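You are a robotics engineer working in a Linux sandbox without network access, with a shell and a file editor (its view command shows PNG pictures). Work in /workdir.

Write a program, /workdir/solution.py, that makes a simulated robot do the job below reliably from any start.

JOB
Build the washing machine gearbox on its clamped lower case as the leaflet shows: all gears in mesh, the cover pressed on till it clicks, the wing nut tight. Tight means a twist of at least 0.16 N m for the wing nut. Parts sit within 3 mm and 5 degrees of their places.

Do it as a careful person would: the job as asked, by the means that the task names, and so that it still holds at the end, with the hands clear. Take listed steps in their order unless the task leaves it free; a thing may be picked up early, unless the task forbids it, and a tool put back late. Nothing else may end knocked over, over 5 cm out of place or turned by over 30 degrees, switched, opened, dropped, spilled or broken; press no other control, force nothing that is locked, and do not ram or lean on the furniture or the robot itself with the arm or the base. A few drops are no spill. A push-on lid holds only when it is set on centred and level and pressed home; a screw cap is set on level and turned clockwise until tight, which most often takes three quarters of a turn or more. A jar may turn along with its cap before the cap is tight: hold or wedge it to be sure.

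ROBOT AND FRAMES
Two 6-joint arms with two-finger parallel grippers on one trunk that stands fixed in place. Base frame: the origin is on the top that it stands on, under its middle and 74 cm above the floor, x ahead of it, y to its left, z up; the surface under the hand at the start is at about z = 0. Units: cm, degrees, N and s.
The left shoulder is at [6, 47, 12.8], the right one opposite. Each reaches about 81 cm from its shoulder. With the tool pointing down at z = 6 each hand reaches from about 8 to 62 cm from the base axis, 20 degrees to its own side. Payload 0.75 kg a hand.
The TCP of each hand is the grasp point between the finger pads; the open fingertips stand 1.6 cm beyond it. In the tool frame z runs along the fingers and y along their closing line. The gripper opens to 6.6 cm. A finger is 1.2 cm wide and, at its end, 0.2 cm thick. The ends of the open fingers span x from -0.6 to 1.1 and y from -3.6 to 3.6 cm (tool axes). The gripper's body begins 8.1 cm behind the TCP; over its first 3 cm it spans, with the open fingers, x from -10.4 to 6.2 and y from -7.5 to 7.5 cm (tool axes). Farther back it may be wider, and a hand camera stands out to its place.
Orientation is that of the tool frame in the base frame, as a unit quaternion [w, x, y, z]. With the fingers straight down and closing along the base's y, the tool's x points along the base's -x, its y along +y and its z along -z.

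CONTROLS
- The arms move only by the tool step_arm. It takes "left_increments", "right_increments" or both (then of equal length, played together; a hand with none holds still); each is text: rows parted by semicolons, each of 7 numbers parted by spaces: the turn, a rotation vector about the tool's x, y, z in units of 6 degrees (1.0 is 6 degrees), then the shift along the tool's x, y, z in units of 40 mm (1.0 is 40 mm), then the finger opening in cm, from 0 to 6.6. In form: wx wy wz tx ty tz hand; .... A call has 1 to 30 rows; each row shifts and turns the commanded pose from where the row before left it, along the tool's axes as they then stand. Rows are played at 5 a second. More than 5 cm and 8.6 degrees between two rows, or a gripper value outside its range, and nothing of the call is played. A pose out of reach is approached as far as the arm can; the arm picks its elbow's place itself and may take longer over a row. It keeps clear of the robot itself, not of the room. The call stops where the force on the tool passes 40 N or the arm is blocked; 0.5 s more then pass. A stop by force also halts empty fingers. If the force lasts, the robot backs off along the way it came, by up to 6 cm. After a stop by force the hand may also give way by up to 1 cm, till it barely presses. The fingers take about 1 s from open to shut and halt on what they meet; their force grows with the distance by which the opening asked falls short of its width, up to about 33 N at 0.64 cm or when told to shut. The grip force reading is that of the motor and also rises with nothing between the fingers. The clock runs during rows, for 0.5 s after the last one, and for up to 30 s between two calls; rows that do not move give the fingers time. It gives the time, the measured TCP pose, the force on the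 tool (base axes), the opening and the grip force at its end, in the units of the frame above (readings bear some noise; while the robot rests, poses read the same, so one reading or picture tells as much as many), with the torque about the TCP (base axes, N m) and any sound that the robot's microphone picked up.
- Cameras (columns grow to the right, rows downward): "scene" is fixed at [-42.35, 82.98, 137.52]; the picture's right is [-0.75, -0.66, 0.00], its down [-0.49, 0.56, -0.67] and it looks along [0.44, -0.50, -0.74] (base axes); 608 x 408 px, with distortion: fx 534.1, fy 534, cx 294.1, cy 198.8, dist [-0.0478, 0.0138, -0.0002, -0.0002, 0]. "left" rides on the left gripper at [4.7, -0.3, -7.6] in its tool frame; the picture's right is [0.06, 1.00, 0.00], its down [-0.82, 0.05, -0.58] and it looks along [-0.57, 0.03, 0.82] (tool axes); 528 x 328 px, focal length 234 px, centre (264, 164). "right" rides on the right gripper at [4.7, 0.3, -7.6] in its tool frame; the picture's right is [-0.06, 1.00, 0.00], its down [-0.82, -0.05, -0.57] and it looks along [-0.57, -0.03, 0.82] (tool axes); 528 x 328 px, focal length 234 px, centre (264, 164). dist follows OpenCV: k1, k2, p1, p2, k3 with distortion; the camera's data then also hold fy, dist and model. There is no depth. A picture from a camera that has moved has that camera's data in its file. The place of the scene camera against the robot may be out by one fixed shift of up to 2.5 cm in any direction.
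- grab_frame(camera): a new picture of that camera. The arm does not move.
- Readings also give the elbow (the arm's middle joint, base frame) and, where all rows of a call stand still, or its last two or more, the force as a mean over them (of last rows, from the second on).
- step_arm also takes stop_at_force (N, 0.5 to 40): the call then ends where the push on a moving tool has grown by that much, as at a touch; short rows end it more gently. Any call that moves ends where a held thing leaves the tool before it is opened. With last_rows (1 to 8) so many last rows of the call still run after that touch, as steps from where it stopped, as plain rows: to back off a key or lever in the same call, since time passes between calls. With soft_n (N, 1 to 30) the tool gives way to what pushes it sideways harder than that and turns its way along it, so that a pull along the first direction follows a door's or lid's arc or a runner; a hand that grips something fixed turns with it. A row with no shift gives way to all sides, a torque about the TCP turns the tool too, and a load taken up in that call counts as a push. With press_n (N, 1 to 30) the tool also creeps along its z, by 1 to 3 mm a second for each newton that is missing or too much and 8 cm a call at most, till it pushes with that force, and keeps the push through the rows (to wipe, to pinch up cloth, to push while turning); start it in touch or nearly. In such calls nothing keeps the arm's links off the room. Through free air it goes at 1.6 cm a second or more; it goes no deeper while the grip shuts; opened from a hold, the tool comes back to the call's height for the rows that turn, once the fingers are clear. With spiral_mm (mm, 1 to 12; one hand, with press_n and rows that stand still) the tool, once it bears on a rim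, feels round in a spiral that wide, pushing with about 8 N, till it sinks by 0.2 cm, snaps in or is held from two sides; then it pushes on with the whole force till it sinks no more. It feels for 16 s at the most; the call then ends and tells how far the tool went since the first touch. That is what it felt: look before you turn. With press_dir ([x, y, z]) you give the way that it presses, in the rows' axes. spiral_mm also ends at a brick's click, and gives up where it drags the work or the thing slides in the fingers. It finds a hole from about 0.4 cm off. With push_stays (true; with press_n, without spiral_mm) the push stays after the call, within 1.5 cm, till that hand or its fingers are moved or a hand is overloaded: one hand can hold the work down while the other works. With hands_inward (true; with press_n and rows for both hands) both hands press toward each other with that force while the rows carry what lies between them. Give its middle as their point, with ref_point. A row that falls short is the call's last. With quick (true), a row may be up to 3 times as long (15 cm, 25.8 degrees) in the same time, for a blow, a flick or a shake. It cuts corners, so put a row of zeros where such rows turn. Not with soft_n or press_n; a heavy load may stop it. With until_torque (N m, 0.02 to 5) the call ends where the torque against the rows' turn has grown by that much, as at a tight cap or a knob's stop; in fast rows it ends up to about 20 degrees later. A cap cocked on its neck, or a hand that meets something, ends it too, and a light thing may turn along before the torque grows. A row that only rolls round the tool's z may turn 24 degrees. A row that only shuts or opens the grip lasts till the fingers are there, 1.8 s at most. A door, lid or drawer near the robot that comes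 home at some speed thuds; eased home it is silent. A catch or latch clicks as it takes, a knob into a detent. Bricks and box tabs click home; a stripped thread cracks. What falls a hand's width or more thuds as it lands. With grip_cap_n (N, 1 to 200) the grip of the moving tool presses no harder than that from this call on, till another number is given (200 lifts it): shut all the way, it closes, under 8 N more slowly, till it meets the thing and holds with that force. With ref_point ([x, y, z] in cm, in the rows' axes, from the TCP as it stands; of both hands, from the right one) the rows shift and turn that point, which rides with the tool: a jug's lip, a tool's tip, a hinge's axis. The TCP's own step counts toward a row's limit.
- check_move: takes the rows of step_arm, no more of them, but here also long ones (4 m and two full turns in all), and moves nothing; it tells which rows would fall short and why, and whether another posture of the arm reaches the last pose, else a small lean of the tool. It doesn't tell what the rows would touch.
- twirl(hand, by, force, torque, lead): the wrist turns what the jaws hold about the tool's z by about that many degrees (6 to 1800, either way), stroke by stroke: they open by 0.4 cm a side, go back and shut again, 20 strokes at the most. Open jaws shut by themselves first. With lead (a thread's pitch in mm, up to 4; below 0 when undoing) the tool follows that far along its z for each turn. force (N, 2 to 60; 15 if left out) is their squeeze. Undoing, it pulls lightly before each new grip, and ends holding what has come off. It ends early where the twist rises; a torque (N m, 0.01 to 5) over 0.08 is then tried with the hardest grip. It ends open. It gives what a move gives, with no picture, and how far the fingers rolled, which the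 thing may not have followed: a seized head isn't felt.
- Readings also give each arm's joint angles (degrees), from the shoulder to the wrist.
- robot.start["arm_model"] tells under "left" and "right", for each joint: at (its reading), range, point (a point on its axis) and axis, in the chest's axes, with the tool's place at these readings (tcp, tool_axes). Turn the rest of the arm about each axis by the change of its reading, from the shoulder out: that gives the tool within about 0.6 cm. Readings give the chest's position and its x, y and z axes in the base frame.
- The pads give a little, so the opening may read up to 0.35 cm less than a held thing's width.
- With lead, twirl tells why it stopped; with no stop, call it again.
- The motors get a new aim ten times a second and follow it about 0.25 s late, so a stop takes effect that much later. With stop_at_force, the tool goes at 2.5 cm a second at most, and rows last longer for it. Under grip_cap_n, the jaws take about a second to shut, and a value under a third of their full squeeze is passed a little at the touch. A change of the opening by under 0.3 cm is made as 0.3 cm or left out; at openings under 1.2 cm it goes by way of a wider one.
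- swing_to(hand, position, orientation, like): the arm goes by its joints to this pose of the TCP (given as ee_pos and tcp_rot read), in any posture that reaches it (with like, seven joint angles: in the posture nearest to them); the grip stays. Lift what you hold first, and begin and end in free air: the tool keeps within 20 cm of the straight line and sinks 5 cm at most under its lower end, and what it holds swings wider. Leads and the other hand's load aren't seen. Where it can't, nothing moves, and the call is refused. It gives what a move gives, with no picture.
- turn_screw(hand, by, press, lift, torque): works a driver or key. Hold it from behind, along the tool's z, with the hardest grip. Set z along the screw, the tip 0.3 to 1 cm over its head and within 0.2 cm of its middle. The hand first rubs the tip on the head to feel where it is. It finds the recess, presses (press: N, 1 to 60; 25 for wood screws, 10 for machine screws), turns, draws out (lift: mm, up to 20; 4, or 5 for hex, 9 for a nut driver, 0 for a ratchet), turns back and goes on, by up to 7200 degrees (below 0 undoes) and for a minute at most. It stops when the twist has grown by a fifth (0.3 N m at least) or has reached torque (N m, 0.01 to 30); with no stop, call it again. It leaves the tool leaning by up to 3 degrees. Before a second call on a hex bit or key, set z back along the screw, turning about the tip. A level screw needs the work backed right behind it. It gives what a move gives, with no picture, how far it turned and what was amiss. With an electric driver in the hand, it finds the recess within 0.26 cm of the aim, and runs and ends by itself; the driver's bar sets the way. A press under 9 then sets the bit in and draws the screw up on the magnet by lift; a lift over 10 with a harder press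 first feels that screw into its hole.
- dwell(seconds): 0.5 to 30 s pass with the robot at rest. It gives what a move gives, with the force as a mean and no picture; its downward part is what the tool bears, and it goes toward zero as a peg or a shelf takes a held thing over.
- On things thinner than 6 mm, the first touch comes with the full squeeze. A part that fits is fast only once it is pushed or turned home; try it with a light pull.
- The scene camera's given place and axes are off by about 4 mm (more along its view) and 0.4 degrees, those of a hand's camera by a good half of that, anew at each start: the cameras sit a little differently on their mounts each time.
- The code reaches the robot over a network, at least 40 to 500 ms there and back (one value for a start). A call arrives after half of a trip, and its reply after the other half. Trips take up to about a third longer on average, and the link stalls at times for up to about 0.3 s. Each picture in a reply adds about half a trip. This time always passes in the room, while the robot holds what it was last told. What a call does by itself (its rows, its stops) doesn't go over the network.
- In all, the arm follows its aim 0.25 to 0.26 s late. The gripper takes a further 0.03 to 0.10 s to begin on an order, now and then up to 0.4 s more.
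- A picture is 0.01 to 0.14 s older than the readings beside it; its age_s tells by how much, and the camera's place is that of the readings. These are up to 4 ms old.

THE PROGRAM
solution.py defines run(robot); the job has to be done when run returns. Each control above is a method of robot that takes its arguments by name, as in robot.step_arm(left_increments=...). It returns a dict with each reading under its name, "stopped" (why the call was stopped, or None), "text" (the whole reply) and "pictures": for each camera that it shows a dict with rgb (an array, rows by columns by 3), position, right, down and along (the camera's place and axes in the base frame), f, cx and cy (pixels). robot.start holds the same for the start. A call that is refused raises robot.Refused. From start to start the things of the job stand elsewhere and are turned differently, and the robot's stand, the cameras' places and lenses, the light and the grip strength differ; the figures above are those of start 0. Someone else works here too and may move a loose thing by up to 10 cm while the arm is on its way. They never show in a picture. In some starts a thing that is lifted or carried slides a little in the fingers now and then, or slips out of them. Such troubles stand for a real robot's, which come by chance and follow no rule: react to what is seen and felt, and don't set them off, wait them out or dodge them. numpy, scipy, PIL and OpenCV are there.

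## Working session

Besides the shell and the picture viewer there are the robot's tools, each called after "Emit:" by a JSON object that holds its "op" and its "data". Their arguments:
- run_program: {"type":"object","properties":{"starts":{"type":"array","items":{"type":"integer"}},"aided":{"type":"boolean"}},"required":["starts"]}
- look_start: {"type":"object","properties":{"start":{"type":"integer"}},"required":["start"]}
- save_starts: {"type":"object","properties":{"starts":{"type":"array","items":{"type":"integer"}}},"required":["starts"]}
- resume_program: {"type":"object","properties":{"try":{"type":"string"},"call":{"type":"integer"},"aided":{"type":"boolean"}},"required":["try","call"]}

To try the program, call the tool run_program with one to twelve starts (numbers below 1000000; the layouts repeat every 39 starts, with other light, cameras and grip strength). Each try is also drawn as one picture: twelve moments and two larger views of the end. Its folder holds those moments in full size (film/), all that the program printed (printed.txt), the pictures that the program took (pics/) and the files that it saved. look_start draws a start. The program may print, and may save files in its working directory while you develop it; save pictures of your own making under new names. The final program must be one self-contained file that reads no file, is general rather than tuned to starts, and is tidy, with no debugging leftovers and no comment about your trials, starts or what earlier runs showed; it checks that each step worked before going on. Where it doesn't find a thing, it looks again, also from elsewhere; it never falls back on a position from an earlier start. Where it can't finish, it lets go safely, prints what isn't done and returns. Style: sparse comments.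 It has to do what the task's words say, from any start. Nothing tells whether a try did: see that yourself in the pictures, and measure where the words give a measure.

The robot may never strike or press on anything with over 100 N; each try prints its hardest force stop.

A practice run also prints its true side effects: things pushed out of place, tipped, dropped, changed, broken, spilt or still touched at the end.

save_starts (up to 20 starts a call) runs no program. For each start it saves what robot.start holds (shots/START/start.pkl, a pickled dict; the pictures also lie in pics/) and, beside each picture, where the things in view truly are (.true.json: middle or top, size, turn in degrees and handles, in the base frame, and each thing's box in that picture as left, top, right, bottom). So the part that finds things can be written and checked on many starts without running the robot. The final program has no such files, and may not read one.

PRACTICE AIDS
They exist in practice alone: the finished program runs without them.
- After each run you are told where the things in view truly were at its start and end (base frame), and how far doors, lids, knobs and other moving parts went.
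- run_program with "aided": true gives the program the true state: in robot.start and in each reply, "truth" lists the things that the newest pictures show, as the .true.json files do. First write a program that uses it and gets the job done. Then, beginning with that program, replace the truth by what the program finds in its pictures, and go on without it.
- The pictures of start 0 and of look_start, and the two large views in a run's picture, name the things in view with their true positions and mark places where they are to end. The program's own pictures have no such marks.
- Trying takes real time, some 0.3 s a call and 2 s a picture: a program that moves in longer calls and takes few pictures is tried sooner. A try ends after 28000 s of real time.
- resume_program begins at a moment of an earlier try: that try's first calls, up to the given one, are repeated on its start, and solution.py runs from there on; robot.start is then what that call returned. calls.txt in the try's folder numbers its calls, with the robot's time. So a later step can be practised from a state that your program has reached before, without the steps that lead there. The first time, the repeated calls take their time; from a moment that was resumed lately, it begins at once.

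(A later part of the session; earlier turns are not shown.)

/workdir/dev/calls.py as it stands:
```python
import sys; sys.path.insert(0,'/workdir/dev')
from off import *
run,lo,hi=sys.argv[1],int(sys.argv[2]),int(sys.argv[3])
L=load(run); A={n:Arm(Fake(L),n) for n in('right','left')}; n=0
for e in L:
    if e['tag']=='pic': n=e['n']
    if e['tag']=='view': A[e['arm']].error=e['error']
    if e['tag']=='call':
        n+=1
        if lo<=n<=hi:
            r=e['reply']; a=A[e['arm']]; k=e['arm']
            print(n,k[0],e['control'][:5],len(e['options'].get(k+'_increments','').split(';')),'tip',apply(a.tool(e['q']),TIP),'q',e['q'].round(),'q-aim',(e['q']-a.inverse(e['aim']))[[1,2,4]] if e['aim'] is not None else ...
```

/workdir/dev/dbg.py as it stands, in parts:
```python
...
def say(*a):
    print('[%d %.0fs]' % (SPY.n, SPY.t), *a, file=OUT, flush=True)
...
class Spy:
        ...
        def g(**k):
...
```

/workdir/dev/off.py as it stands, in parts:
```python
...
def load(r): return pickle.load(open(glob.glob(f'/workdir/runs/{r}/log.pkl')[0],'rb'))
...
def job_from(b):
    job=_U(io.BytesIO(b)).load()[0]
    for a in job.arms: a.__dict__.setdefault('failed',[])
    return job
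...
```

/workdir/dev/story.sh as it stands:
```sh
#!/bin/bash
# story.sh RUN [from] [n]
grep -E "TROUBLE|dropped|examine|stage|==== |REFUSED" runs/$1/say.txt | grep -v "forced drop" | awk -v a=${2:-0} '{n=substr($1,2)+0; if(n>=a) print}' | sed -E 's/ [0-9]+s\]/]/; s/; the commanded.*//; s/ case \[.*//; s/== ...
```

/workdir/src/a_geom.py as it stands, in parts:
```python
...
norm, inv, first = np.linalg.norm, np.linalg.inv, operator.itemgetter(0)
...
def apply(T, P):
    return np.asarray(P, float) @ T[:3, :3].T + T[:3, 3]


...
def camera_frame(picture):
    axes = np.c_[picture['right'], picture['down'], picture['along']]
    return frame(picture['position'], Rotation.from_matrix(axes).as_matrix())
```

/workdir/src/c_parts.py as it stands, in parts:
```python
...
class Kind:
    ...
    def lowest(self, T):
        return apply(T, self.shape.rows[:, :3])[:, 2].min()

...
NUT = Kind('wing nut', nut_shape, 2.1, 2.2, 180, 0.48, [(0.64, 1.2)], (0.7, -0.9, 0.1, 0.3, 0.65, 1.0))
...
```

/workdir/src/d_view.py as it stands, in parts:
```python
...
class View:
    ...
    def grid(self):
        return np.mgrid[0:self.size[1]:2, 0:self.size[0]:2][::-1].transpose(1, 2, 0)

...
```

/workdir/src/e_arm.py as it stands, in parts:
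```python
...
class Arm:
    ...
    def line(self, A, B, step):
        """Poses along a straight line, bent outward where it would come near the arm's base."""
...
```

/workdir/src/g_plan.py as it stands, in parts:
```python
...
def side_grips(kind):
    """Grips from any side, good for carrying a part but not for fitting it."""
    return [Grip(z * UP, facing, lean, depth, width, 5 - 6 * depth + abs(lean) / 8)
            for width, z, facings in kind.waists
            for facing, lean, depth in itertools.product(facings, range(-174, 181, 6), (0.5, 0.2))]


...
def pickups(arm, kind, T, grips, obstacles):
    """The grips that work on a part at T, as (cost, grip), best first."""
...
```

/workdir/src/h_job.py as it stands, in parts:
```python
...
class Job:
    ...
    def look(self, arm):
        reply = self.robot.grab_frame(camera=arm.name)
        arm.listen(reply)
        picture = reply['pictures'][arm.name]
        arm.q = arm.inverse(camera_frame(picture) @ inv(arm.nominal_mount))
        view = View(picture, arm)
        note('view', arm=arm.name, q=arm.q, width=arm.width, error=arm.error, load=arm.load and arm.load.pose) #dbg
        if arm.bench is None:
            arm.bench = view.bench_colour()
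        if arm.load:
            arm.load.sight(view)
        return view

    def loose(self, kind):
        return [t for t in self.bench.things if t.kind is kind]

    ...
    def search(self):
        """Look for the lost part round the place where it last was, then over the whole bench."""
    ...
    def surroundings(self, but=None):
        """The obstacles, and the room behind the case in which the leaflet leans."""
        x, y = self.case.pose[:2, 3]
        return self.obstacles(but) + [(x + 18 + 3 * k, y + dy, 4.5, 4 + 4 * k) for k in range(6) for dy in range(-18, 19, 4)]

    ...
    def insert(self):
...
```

```bash
cd /workdir; python3 dev/calls.py 019_start14 414 424; echo; python3 dev/calls.py 019_start16 403 411; echo; python3 dev/calls.py 019_start17 531 540; grep -n "TEXT" runs/019_start14/say.txt | grep -i -E "force|block" | head -3 | cut -c1-400
```

```text
414 r step_ 15 tip [ 23.38 -26.32  21.02] q [ 49.   2.  92.   4. 114.  -2.] q-aim [ 1.02 -0.18  0.3 ] F [-0.3, -0.4, -1.0] 0.0 w 6.57
416 r step_ 12 tip [ 31.63 -37.85  20.7 ] q [ 19.  -6.  99.   3. 102.  -2.] q-aim [0.75 0.13 0.19] F [2.4, -0.3, 1.2] 0.03 w 6.57
418 r step_ 12 tip [ 32.98 -51.81  20.35] q [-11.  -5.  99.   4. 102.  -2.] q-aim [ 1.23  0.22 -0.25] F [-0.2, -0.5, -0.9] -0.01 w 6.57
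420 r step_ 11 tip [ 32.6  -51.57  20.94] q [-13.  -3.  96.   6. 107.  -0.] q-aim [-4.23  3.78 -6.22] F [4.1, 0.5, 2.7] -0.01 w 6.57
421 r swing 1 tip [ 32.6  -51.58  20.89] q [-12.  -3.  96.   6. 107.  -1.] q-aim  F [2.2, -0.4, 1.1] 0.0 w 6.57
422 r step_ 2 tip [ 32.6  -51.58  20.89] q [-12.  -3.  96.   6. 107.  -1.] q-aim [ 0.9   0.34 -0.11] F [1.5, -1.6, 1.0] -0.01 w 6.57
423 r step_ 2 tip [ 32.61 -51.59  20.88] q [-12.  -3.  96.   6. 107.  -1.] q-aim [ 0.83  0.4  -0.2 ] F [1.3, -1.7, 0.3] -0.01 w 6.57
424 r step_ 6 tip [ 32.61 -51.59  20.88] q [-12.  -3.  96.   6. 107.  -1.] q-aim [ 0.88  0.23 -0.  ] F [1.6, -0.8, 0.5] -0.02 w 6.57


531 r swing 1 tip [ 36.9  -35.65  13.12] q [ 21.  -3. 109.  -4.  75.  43.] q-aim [0.76 0.25 0.18] F [1.3, -0.3, 0.8] -0.02 w 6.6
532 r step_ 23 tip [ 37.13 -38.9   12.99] q [ 16.  -4. 110.  -4.  74. -52.] q-aim [0.91 0.27 0.13] F [0.6, -0.1, -0.4] 0.02 w 6.6
534 r step_ 18 tip [ 32.81 -51.62  20.42] q [ -9.  -5.  98.  -3. 102.  -5.] q-aim [ 0.86  0.58 -0.2 ] F [-0.3, 0.6, -0.3] -0.01 w 6.6
536 r step_ 11 tip [ 31.87 -55.33  20.6 ] q [-17.  -1.  95.  -3. 107.  -5.] q-aim [-3.38  3.73 -6.37] F [3.1, 0.8, 3.9] -0.06 w 6.6
537 r swing 1 tip [ 31.86 -55.36  20.56] q [-17.  -1.  95.  -3. 107.  -5.] q-aim  F [-1.7, 0.2, -0.8] -0.01 w 6.6
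538 r step_ 2 tip [ 31.88 -55.34  20.57] q [-17.  -1.  95.  -3. 107.  -5.] q-aim [1.72 0.2  0.15] F [4.0, -1.0, 0.2] -0.04 w 6.6
539 r step_ 2 tip [ 31.9  -55.33  20.57] q [-17.  -1.  95.  -3. 107.  -5.] q-aim [1.66 0.24 0.06] F [4.3, -0.5, 0.2] -0.05 w 6.6
540 r step_ 6 tip [ 31.89 -55.33  20.58] q [-17.  -1.  95.  -3. 107.  -5.] q-aim [ 0.89  0.33 -0.03] F [-0.1, -1.5, -0.8] -0.03 w 6.6
93:[420 1414s] TEXT stopped in row 5 (right hand): the force on the tool passed its limit at 40 N (the readings are from after the stop); the commanded pose is now the measured one ['stops so far: 1, the hardest at 40 N', 'stopped in row 5 (right hand): the force on the tool passed its limit at 40 N (the readings are from after the stop); the commanded pose is now the measured one']
214:[574 2196s] TEXT stopped in row 5 (right hand): the force on the tool passed its limit at 40 N (the readings are from after the stop); the commanded pose is now the measured one ['stops so far: 2, the hardest at 40 N', 'stopped in row 5 (right hand): the force on the tool passed its limit at 40 N (the readings are from after the stop); the commanded pose is now the measured one']
340:[734 2986s] TEXT stopped in row 5 (right hand): the force on the tool passed its limit at 40 N (the readings are from after the stop); the commanded pose is now the measured one ['stops so far: 3, the hardest at 40 N', 'stopped in row 5 (right hand): the force on the tool passed its limit at 40 N (the readings are from after the stop); the commanded pose is now the measured one']Traceback (most recent call last):
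  File "/workdir/dev/calls.py", line 4, in <module>
    L=load(run); A={n:Arm(Fake(L),n) for n in('right','left')}; n=0
  File "/workdir/dev/off.py", line 9, in load
    def load(r): return pickle.load(open(glob.glob(f'/workdir/runs/{r}/log.pkl')[0],'rb'))
                                         ~~~~~~~~~~~~~~~~~~~~~~~~~~~~~~~~~~~~~~~^^^
IndexError: list index out of range
```

```bash
cd /workdir; cat dev/off.py dev/show.py dev/t_fallen.py dev/ed.py; ls runs | tail -30; du -sh runs; df -h . | tail -1
```

```text
"""offline helpers"""
import sys,glob,pickle,time
sys.path.insert(0,'/workdir/dev')
from plot import plot,grid
for f in sorted(glob.glob('/workdir/src/*.py')): exec(compile(open(f).read(),f,'exec'))
np.set_printoptions(precision=2,suppress=True,linewidth=200)
LOG=[]
def note(tag,**k): LOG.append(dict(tag=tag,**k))
def load(r): return pickle.load(open(glob.glob(f'/workdir/runs/{r}/log.pkl')[0],'rb'))
class Fake:
    def __init__(s,L): s.start=L[0]['start']
def draw(rgb,fit,size=300,label='',whole=False):
    if 'drawn' not in fit: return np.zeros((8,8,3),np.uint8)
    uv,w=fit['drawn']; lo=np.clip(uv.min(0)-10,0,[500,300]).astype(int); hi=np.clip(uv.max(0)+11,lo+10,[528,328]).astype(int)
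    if whole: lo,hi=np.array([0,0]),np.array([528,328])
    sc=size/max(hi-lo)
    im=(255*(rgb[lo[1]:hi[1],lo[0]:hi[0],::-1]/255.)**.7).astype(np.uint8); im=cv2.resize(im,None,fx=sc,fy=sc,interpolation=cv2.INTER_CUBIC)
    for p,ww in zip(uv,w): cv2.circle(im,tuple(np.round((p-lo+.5)*sc-.5).astype(int).tolist()),int(sc>2.5),(255,0,0) if ww>.5 else (0,0,255),-1)
    im=im[::-1,::-1].copy(); cv2.putText(im,label,(2,13),0,.45,(255,255,255),1); return im
import io
TRUTH={}; SPY=None
def say(*a): print(*a)
def truth_gap(*a): return ''
class _U(pickle.Unpickler):
    def persistent_load(s,k): return globals()[k[1:]]
def job_from(b):
    job=_U(io.BytesIO(b)).load()[0]
    for a in job.arms: a.__dict__.setdefault('failed',[])
    return job
def unpack(job,d):
    arm=[a for a in job.arms if a.name==d['arm']][0]; arm.q,arm.width=d['q'],d['width']
    v=View(d,arm); v.tool,v.camera=d['tool'],d['camera']; v.eye=v.camera[:3,3]; return v
def samples(pat):
    for f in sorted(glob.glob(f'/workdir/runs/{pat}/sample_*.pkl'),key=lambda f:(f.split('/')[-2],int(f.split('_')[-1][:-4]))):
        s=pickle.load(open(f,'rb')); s['name']=f.split('/')[-2].replace('_start','.')+'#'+f.split('_')[-1][:-4]; yield s
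"""show.py RUN FROM TO [filter] [whole]: fits between two call numbers"""
import sys; sys.path.insert(0,'/workdir/dev')
from off import *
ims=[]; whole='whole' in sys.argv; a=[x for x in sys.argv[1:] if x!='whole']
while a:
    run,lo,hi,flt=a[:4]; a=a[4:]
    for e in load(run):
        if e['tag']=='pic':
            pic=e
            if flt=='pic' and int(lo)<=e['n']<=int(hi):
                im=(255*(e['pic']['rgb'][::-1,::-1,::-1]/255.)**.75).astype(np.uint8).copy(); cv2.putText(im,'%s #%d'%(run,e['n']),(2,13),0,.45,(255,255,255),1); ims.append(im); whole=True
        if e['tag']=='fit' and int(lo)<=pic['n']<=int(hi) and (flt=='.' or flt in e['kind']):
            ims.append(draw(pic['pic']['rgb'],e['fit'],528 if whole else 260,'#%d %s %.2f %s %s'%(pic['n'],e['kind'][:12],e['fit']['score'],'%.1f'%e['colour'] if 'colour' in e else '','' if e.get('stands',1) else '!'),whole))
print(len(ims)); grid(ims[:24],min(len(ims),(3 if len(ims)>4 else 2) if whole else 6))
import sys; sys.path.insert(0,'/workdir/dev')
from off import *
from multiprocessing import Pool
cv2.setNumThreads(1)
S=list(samples(sys.argv[1]))
def one(i):
    s=S[i]; job=job_from(s['job']); kind=[k for k in KINDS if k.name==s['kind']][0]
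    views=[unpack(job,d) for d in s['views']]
    t0=time.process_time()
    maps=[job.strange(v,kind) for v in views]
    c=job.case.pose[:3,3] if s['before'] else s['near']*[1,1,0]
    places=np.mgrid[-8:8:.5,-8:8:.5,0.5:12:.5].reshape(3,-1).T+c
    x,y,r,top=np.array(job.obstacles()).T
    floor=(top*(np.hypot(x-places[:,:1],y-places[:,1:2])<r+kind.radius)).max(1)
    fits=sorted(find_fallen(views,maps,kind,places[places[:,2]<floor+2]),key=lambda f:-f.score)
    tr={(tuple(t['centre']),t['tilt']) for t in s['truth'] if s['kind'] in t['name']}
    out='%d %s %s %.0fs '%(i,s['name'][4:],kind.name[:9],time.process_time()-t0); ims=[]
    last=None
    for f in fits:
        mid=apply(f.pose,kind.height/2*UP)
        t=min(tr,key=lambda t:norm(mid-t[0])) if tr else (np.zeros(3),0)
        ok=norm(mid-t[0])<1.3 and abs(tilt_of(f.pose)-t[1])<12
        if last is None or ok!=last:
            out+='| %s s%.2f n%.2f d%.1f t%.0f/%.0f '%('OK' if ok else '--',f.score,f.strange,norm(mid-t[0]),tilt_of(f.pose),t[1])
            if last is not None or ok: break
            v=views[0]; v.pull(*v.outline([(kind.shape,frame())],f.pose),f.pose,.8)
            ims.append(draw(v.rgb,dict(drawn=v.drawn),170,'%d %s'%(i,ok)))
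        last=ok
    return out,ims
ids=[int(a) for a in sys.argv[2:]] or range(len(S))
with Pool(2) as p: R=p.map(one,ids,1)
for o,_ in R: print(o)
ims=sum((i for _,i in R),[])
if ims: grid(ims,8)
class F:
    def __init__(s,p): s.p='/workdir/'+p; s.s=open(s.p).read()
    def rep(s,a,b):
        assert s.s.count(a)==1,(s.s.count(a),a); s.s=s.s.replace(a,b); open(s.p,'w').write(s.s); return s
    def cut(s,a,z,b):
        i=s.s.index(a); j=s.s.index(z,i+1) if z else len(s.s); s.s=s.s[:i]+b+s.s[j:]; open(s.p,'w').write(s.s); return s
015_start9
016_start9
017_start0
017_start1
017_start10
017_start11
017_start12
017_start13
017_start14
017_start15
017_start2
017_start4
017_start6
017_start9
018_start0
018_start10
018_start11
018_start12
018_start13
018_start15
018_start4
018_start6
019_start14
019_start16
019_start17
019_start18
019_start3
019_start5
019_start7
019_start8
7.4G	runs
/dev/vda        252G  9.0G   73G  11% /
```

```bash
cd /workdir; python3 dev/show.py 019_start14 415 420 pic 019_start17 533 536 pic; ls runs/019_start14/film | head -20; ls runs/019_start14 | grep -v -E "sample|ck_" 
```

```text
5
00_0s.png
01_94s.png
02_202s.png
03_607s.png
04_1093s.png
05_1508s.png
06_2124s.png
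07_2977s.png
08_3931s.png
09_4842s.png
10_5654s.png
11_6550s.png
calls.txt
film
film.png
log.pkl
pics
printed.txt
say.txt
solution.py
```

View /workdir/tmp/a.png

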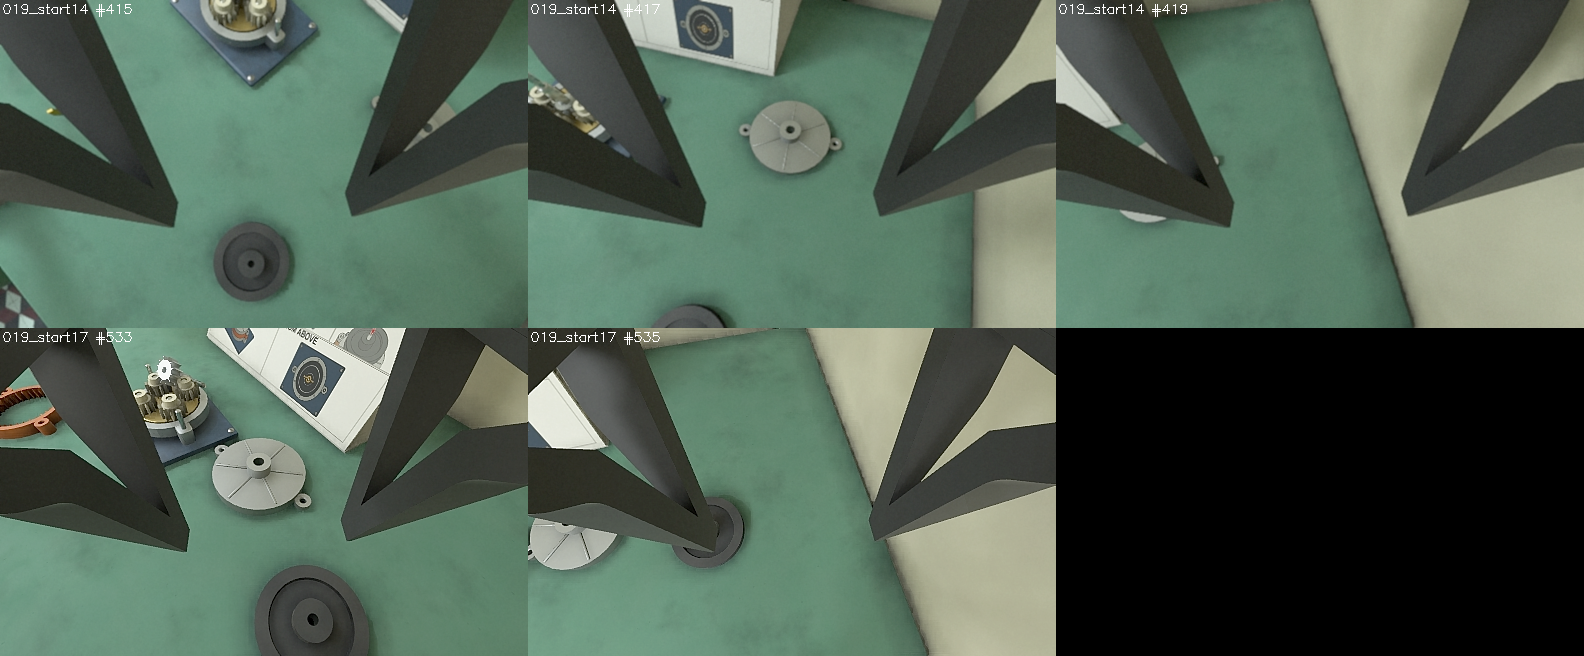

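```bash
cd /workdir; ls shots | tr '\n' ' '; cat > tmp/w.py <<'E'
import sys; sys.path.insert(0,'/workdir/dev')
from off import *
import json
ims=[]
for s in sorted(map(int,__import__('os').listdir('/workdir/shots')))[:20]:
    st=pickle.load(open(f'/workdir/shots/{s}/start.pkl','rb')); p=st['pictures']['scene']
    C=camera_frame(p)
    xs,ys=np.meshgrid(np.arange(90,-20,-.5),np.arange(80,-80,-.5),indexing='ij')
    P=apply(inv(C),np.stack([xs,ys,0*xs],-1).reshape(-1,3))
    uv=cv2.projectPoints(P,np.zeros(3),np.zeros(3),np.array([[p['f'],0,p['cx']],[0,p.get('fy',p['f']),p['cy']],[0,0,1]]),np.array(p['dist']))[0].reshape(*xs.shape,2).astype(np.float32)
    im=cv2.remap(p['rgb'][...,::-1].copy(),uv[...,0],uv[...,1],cv2.INTER_LINEAR)
    for y in (-55,55): cv2.line(im,(2*(80-y),0),(2*(80-y),220),(0,0,255),1)
    cv2.putText(im,str(s),(2,13),0,.45,(255,255,255),1); ims.append(im)
grid(ims,5)
E
python3 tmp/w.py
```

```text
0 1 10 11 12 13 14 15 16 17 18 19 2 3 4 5 6 7 8 9 
```

View /workdir/tmp/a.png

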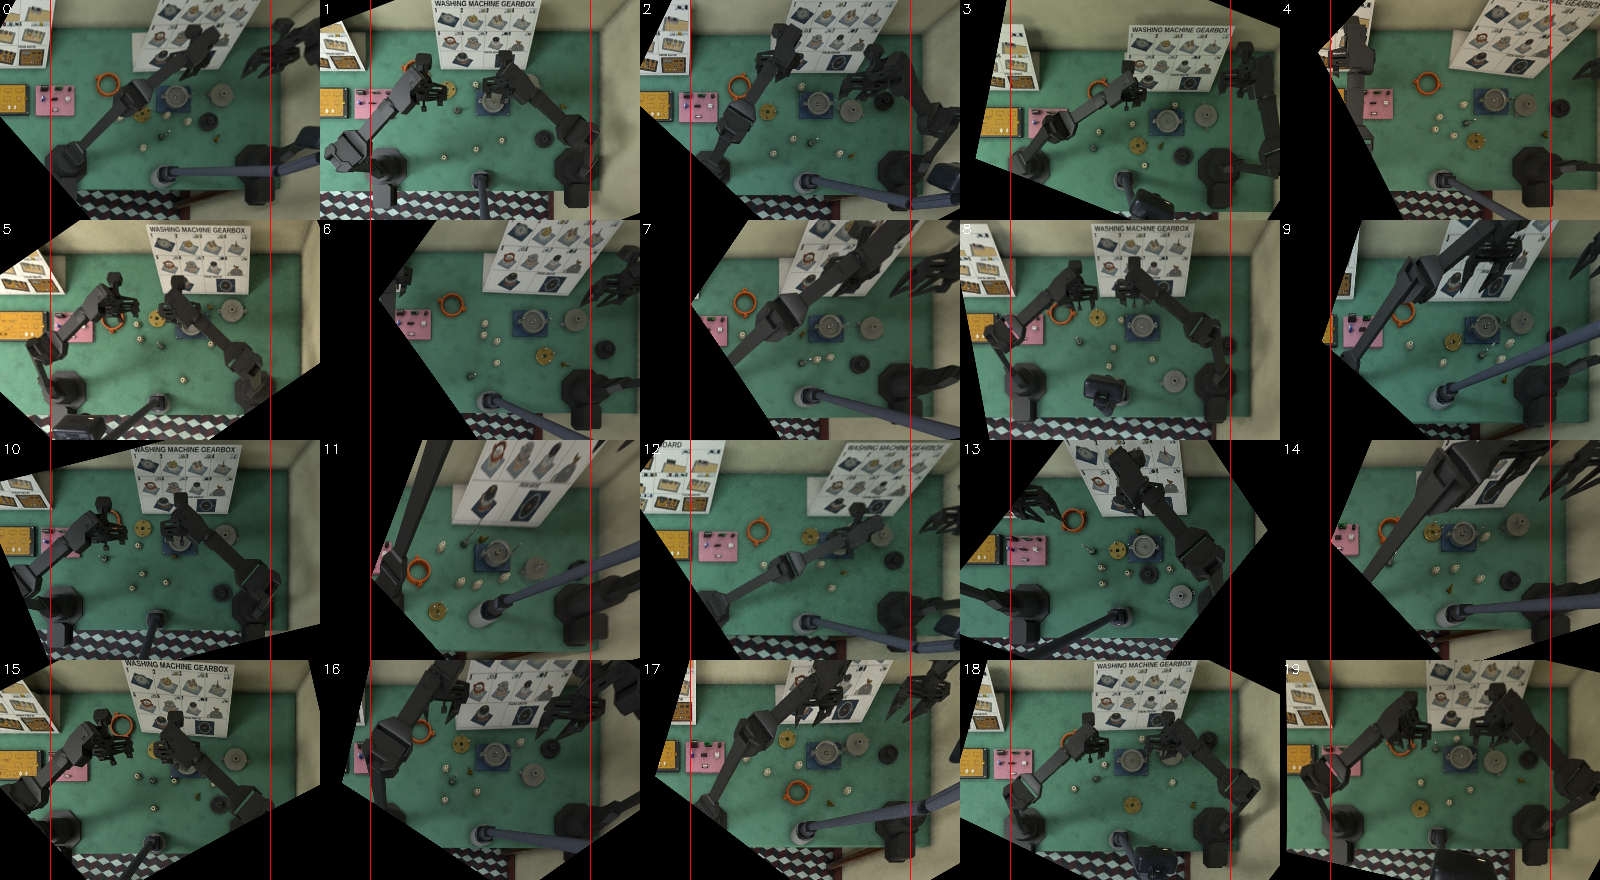

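```bash
cd /workdir; for s in 5 17; do grep -n -B2 -m1 "beyond" runs/019_start$s/say.txt | cut -c1-200; grep -c beyond runs/019_start$s/say.txt; tail -3 runs/019_start$s/say.txt | cut -c1-200; done; tail -40 runs/019_start7/say.txt | cut -c1-200 | uniq -f2 | head -8; dev/story.sh 019_start7 600 40 | grep -v TROUBLE | tail -8
```

```text
117-[512 1951s] TEXT None ['right hand out of reach, approached as far as the arm can: row 27 (row 27: joint 6 at its end (1 is at the shoulder); short by 0.2 cm and 4.0 degrees)']
118-[512 1951s] TROUBLE the right arm stopped: out of reach
119:[514 1954s] TROUBLE a pose is beyond the right arm
6
[517 1959s] TROUBLE a pose is beyond the right arm
[518 1961s] TROUBLE a pose is beyond the right arm
[519 1963s] TROUBLE a pose is beyond the right arm
924-[1532 7302s] TEXT None ['stops so far: 6, the hardest at 42 N']
925-[1533 7303s] TEXT None ['stops so far: 6, the hardest at 42 N']
926:[1533 7303s] TROUBLE a pose is beyond the left arm
6
[1537 7310s] TROUBLE a pose is beyond the left arm
[1538 7311s] TEXT None ['stops so far: 6, the hardest at 42 N']
[1538 7311s] TROUBLE a pose is beyond the left arm
[743 1910s] TROUBLE the wing nut is out of reach
[747 1916s] ==== checkpoint wing nut
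[747 1916s] plan wing nut [21.19 -7.04] cost inf
[747 1916s] TROUBLE the wing nut is out of reach
[751 1921s] ==== checkpoint wing nut
[751 1921s] plan wing nut [21.19 -7.04] cost inf
[751 1921s] TROUBLE the wing nut is out of reach
[755 1927s] ==== checkpoint wing nut
[751] == wing nut
[755] == wing nut
[759] == wing nut
[763] == wing nut
[767] == wing nut
[771] == wing nut
[775] == wing nut
[779] == wing nut
```

```bash
cd /workdir; python3 dev/calls.py 019_start5 507 515; python3 dev/calls.py 019_start17 1524 1534; grep -E "^\[15(2[6-9]|3[01])" runs/019_start17/say.txt | grep -v "stops so far: 6, the hardest at 42 N'\]" | cut -c1-330; dev/story.sh 019_start7 560 8
```

```text
508 l step_ 13 tip [35.54 17.64 20.56] q [-44.  12.  76.  -1.  92.   1.] q-aim [1.09 0.23 0.16] F [1.0, -0.1, 0.0] 0.01 w 6.6
510 l step_ 16 tip [41.08 40.84 22.24] q [-9. -0. 88. -2. 92.  1.] q-aim [ 0.99  0.63 -0.06] F [-0.1, -0.3, -1.3] 0.0 w 6.6
511 r swing 1 tip [ 41.11 -40.8   22.61] q [11.  0. 87. -1. 93.  1.] q-aim [0.78 0.18 0.07] F [1.7, 0.1, 0.9] 0.01 w 6.56
512 r step_ 30 tip [ 37.08 -29.18   9.46] q [  18.   -9.  129.   33.   42. -175.] q-aim [-0.93 -5.1   4.63] F [5.7, 2.0, 0.2] 0.07 w 6.56
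513 r swing 1 tip [ 37.05 -29.24   9.41] q [  18.   -9.  129.   33.   42. -175.] q-aim  F [0.4, 0.0, -1.5] 0.02 w 6.56
1525 l step_ 7 tip [ 9.09 10.8   1.23] q [-85.   6. 126.  -1.  34.   5.] q-aim [-0.09  0.86 -0.31] F [-0.5, 7.1, 2.2] -0.03 w 1.08
1526 l step_ 2 tip [ 9.03 10.77  1.26] q [-85.   6. 126.  -1.  34.   5.] q-aim [0.89 0.36 0.11] F [0.6, -1.4, -1.3] -0.02 w 1.08
1527 l step_ 2 tip [ 9.05 10.75  1.26] q [-85.   6. 126.  -1.  34.   5.] q-aim [0.89 0.38 0.  ] F [0.9, 0.0, 0.0] 0.0 w 2.28
1528 l step_ 11 tip [ 8.92 10.76  4.65] q [-85.   2. 123.  -1.  40.   4.] q-aim [0.81 0.42 0.17] F [-0.4, 0.3, -0.6] -0.01 w 2.28
1530 l swing 1 tip [ 8.92 10.72  4.72] q [-85.   1. 123.  -1.  40.   5.] q-aim [0.76 0.34 0.21] F [0.1, -0.4, -0.2] 0.0 w 2.28
1531 l step_ 30 tip [10.35 10.06  6.25] q [-75.  -5. 133. -33.  27. 175.] q-aim [ 2.27 -2.05 -0.53] F [1.6, -5.7, -1.1] -0.06 w 6.6
1532 l swing 1 tip [10.35 10.04  6.28] q [-75.  -5. 134. -34.  27. 176.] q-aim  F [-0.2, 0.5, -1.1] -0.02 w 6.6
[1529 7288s] plan sun gear shaft [9.38 7.34] cost inf
[1529 7288s] stage left [11. -6.] cost 40.0 lean 78 width 1.2 tilt 24
[1531 7300s] TROUBLE the left arm stopped: out of reach
[567] == cover
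[585] dropped cover from [ 34.0 -17.3 12.5]
[598] examine [ 34.2 -10.7 3. ] 0.3 [ 33.5 -21.9 3.6] {T [ 0.4 -2.6 -2.9] tilt 5/25.6 foot -0.1}
[604] examine [ 31.5 -19.0 1.5 ] 0.9 [ 34.7 -24.7 0.6 ] {T [-0.6 -0.3 -0.0] tilt 5/4.7 foot -0.1}
[610] examine [ 34.7 -24.8 1.5] 0.9 [ 34.8 -24.7 0.5] {T [-0.7 -0.3 0.0] tilt 5/4.8 foot -0.1}
[610] == cover
[654] == belt pulley
[675] dropped belt pulley from [ 34.1 -10.6 11.3]
```

```bash
cd /workdir; dev/story.sh 019_start7 676 14; cat > tmp/n.py <<'E'
import sys; sys.path.insert(0,'/workdir/dev')
from off import *
job=job_from(open('/workdir/runs/019_start7/ck_747.pkl','rb').read())
t=job.loose(NUT)[0]; print(t.pose, NUT.lowest(t.pose))
for arm in job.arms:
    p=pickups(arm,NUT,t.pose,side_grips(NUT),job.surroundings(t)); print(arm.name,len(p),[(round(c),g.lean,g.width) for c,g in p[:12]])
E
python3 tmp/n.py; python3 dev/show.py 019_start7 715 735 pic
```

```text
[688] examine [ 34.2 -10.7 3. ] 0.9 [ 34.2 -10.7 7.6 ] {T [-0.4 -0.2 -0. ] tilt 0/0.6 foot 7.6}
[688] == wing nut
[704] dropped wing nut from [ 34.3 -10.8 12.0]
[717] examine [ 34.2 -10.7 3. ] 0.0 [ 34.2 -10.7 3. ] {T [-14.6 3.4 -3.3 ] tilt 90/0.0 foot -0.6}
[723] examine [22.5 -5.4 1.5 ] 0.7 [21.1 -7.0 0.7] {T [-0.5 -0.0 0.1 ] tilt 90/90.3 foot -0.6}
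[723] == wing nut
[723] TROUBLE the wing nut is out of reach
[727] == wing nut
[727] TROUBLE the wing nut is out of reach
[731] == wing nut
[731] TROUBLE the wing nut is out of reach
[735] == wing nut
[735] TROUBLE the wing nut is out of reach
[739] == wing nut
[[-0.15  0.06 -0.99 21.19]
 [ 0.93 -0.32 -0.16 -7.04]
 [-0.33 -0.95 -0.01  0.71]
 [ 0.    0.    0.    1.  ]] -0.14803000107834163
right 0 []
left 0 []
3
```

View /workdir/tmp/a.png

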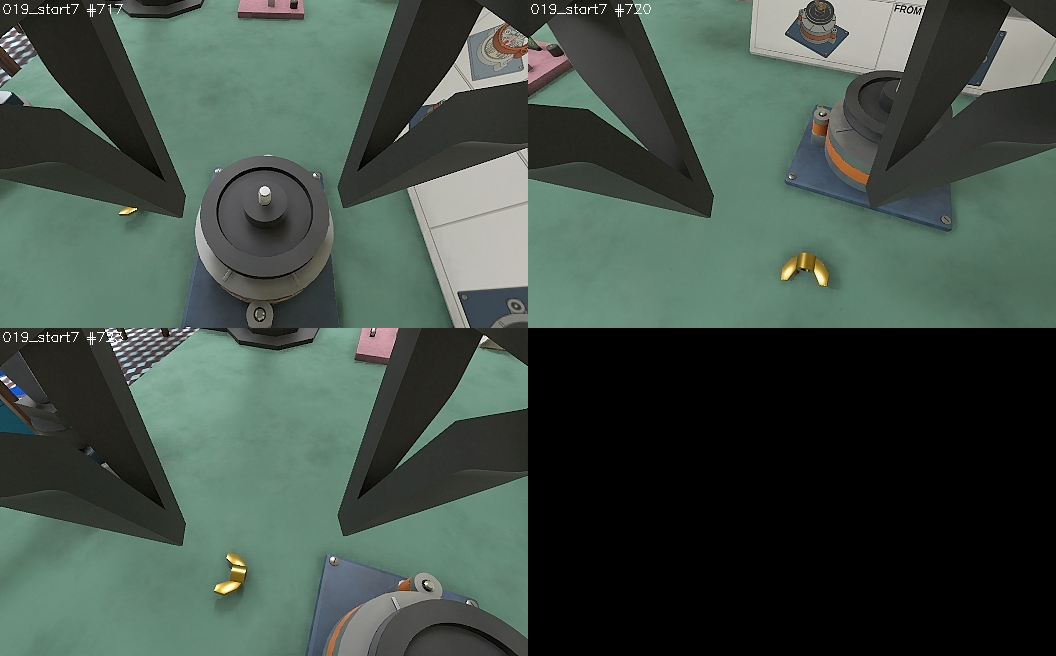

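```bash
cd /workdir; cat > tmp/st.py <<'E'
import re,glob,numpy as np,collections
R=collections.defaultdict(lambda:([],[]))
for f in sorted(glob.glob('/workdir/runs/01[89]_*/say.txt')):
    kind=None; n=collections.Counter()
    for l in open(f):
        m=re.search('checkpoint (.*)',l)
        if m: kind=m[1]
        m=re.search(r'examine \[.*?\] ([-\d.]+) \[.*?\] \{T \[(.*?)\].*tilt ([\d.]+)/([\d.]+)',l)
        if m and float(m[1])>0.3:
            n[kind]+=1
            if n[kind]>25: continue
            ok=np.linalg.norm([float(x) for x in m[2].split()])<1.5 and abs(float(m[3])-float(m[4]))<15
            R[kind][not ok].append(float(m[1]))
for k,(a,b) in R.items(): print(k,'\n  true',len(a),sorted(a)[:14],'\n  false',len(b),sorted(b)[::-1][:14])
E
python3 tmp/st.py; ls runs/019_*/sample_*.pkl | cut -d/ -f2 | uniq -c; ls runs/018_*/sample_*.pkl | wc -l
```

```text
planet carrier 
  true 8 [0.8, 0.84, 0.84, 0.87, 0.88, 0.89, 0.9, 0.9] 
  false 0 []
planet gear 
  true 27 [0.5, 0.51, 0.51, 0.53, 0.53, 0.54, 0.58, 0.59, 0.6, 0.61, 0.62, 0.62, 0.63, 0.64] 
  false 0 []
sun gear shaft 
  true 5 [0.53, 0.54, 0.72, 0.74, 0.75] 
  false 96 [0.48, 0.47, 0.47, 0.45, 0.45, 0.45, 0.44, 0.44, 0.44, 0.43, 0.43, 0.43, 0.42, 0.42]
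cover 
  true 4 [0.78, 0.83, 0.91, 0.91] 
  false 1 [0.34]
belt pulley 
  true 3 [0.88, 0.88, 0.94] 
  false 0 []
ring gear 
  true 2 [0.68, 0.7] 
  false 0 []
wing nut 
  true 12 [0.51, 0.54, 0.54, 0.56, 0.57, 0.65, 0.65, 0.74, 0.75, 0.75, 0.78, 0.8] 
  false 0 []
    127 019_start14
    463 019_start16
    148 019_start17
      5 019_start18
     21 019_start3
     30 019_start5
     20 019_start7
      2 019_start8
32
```

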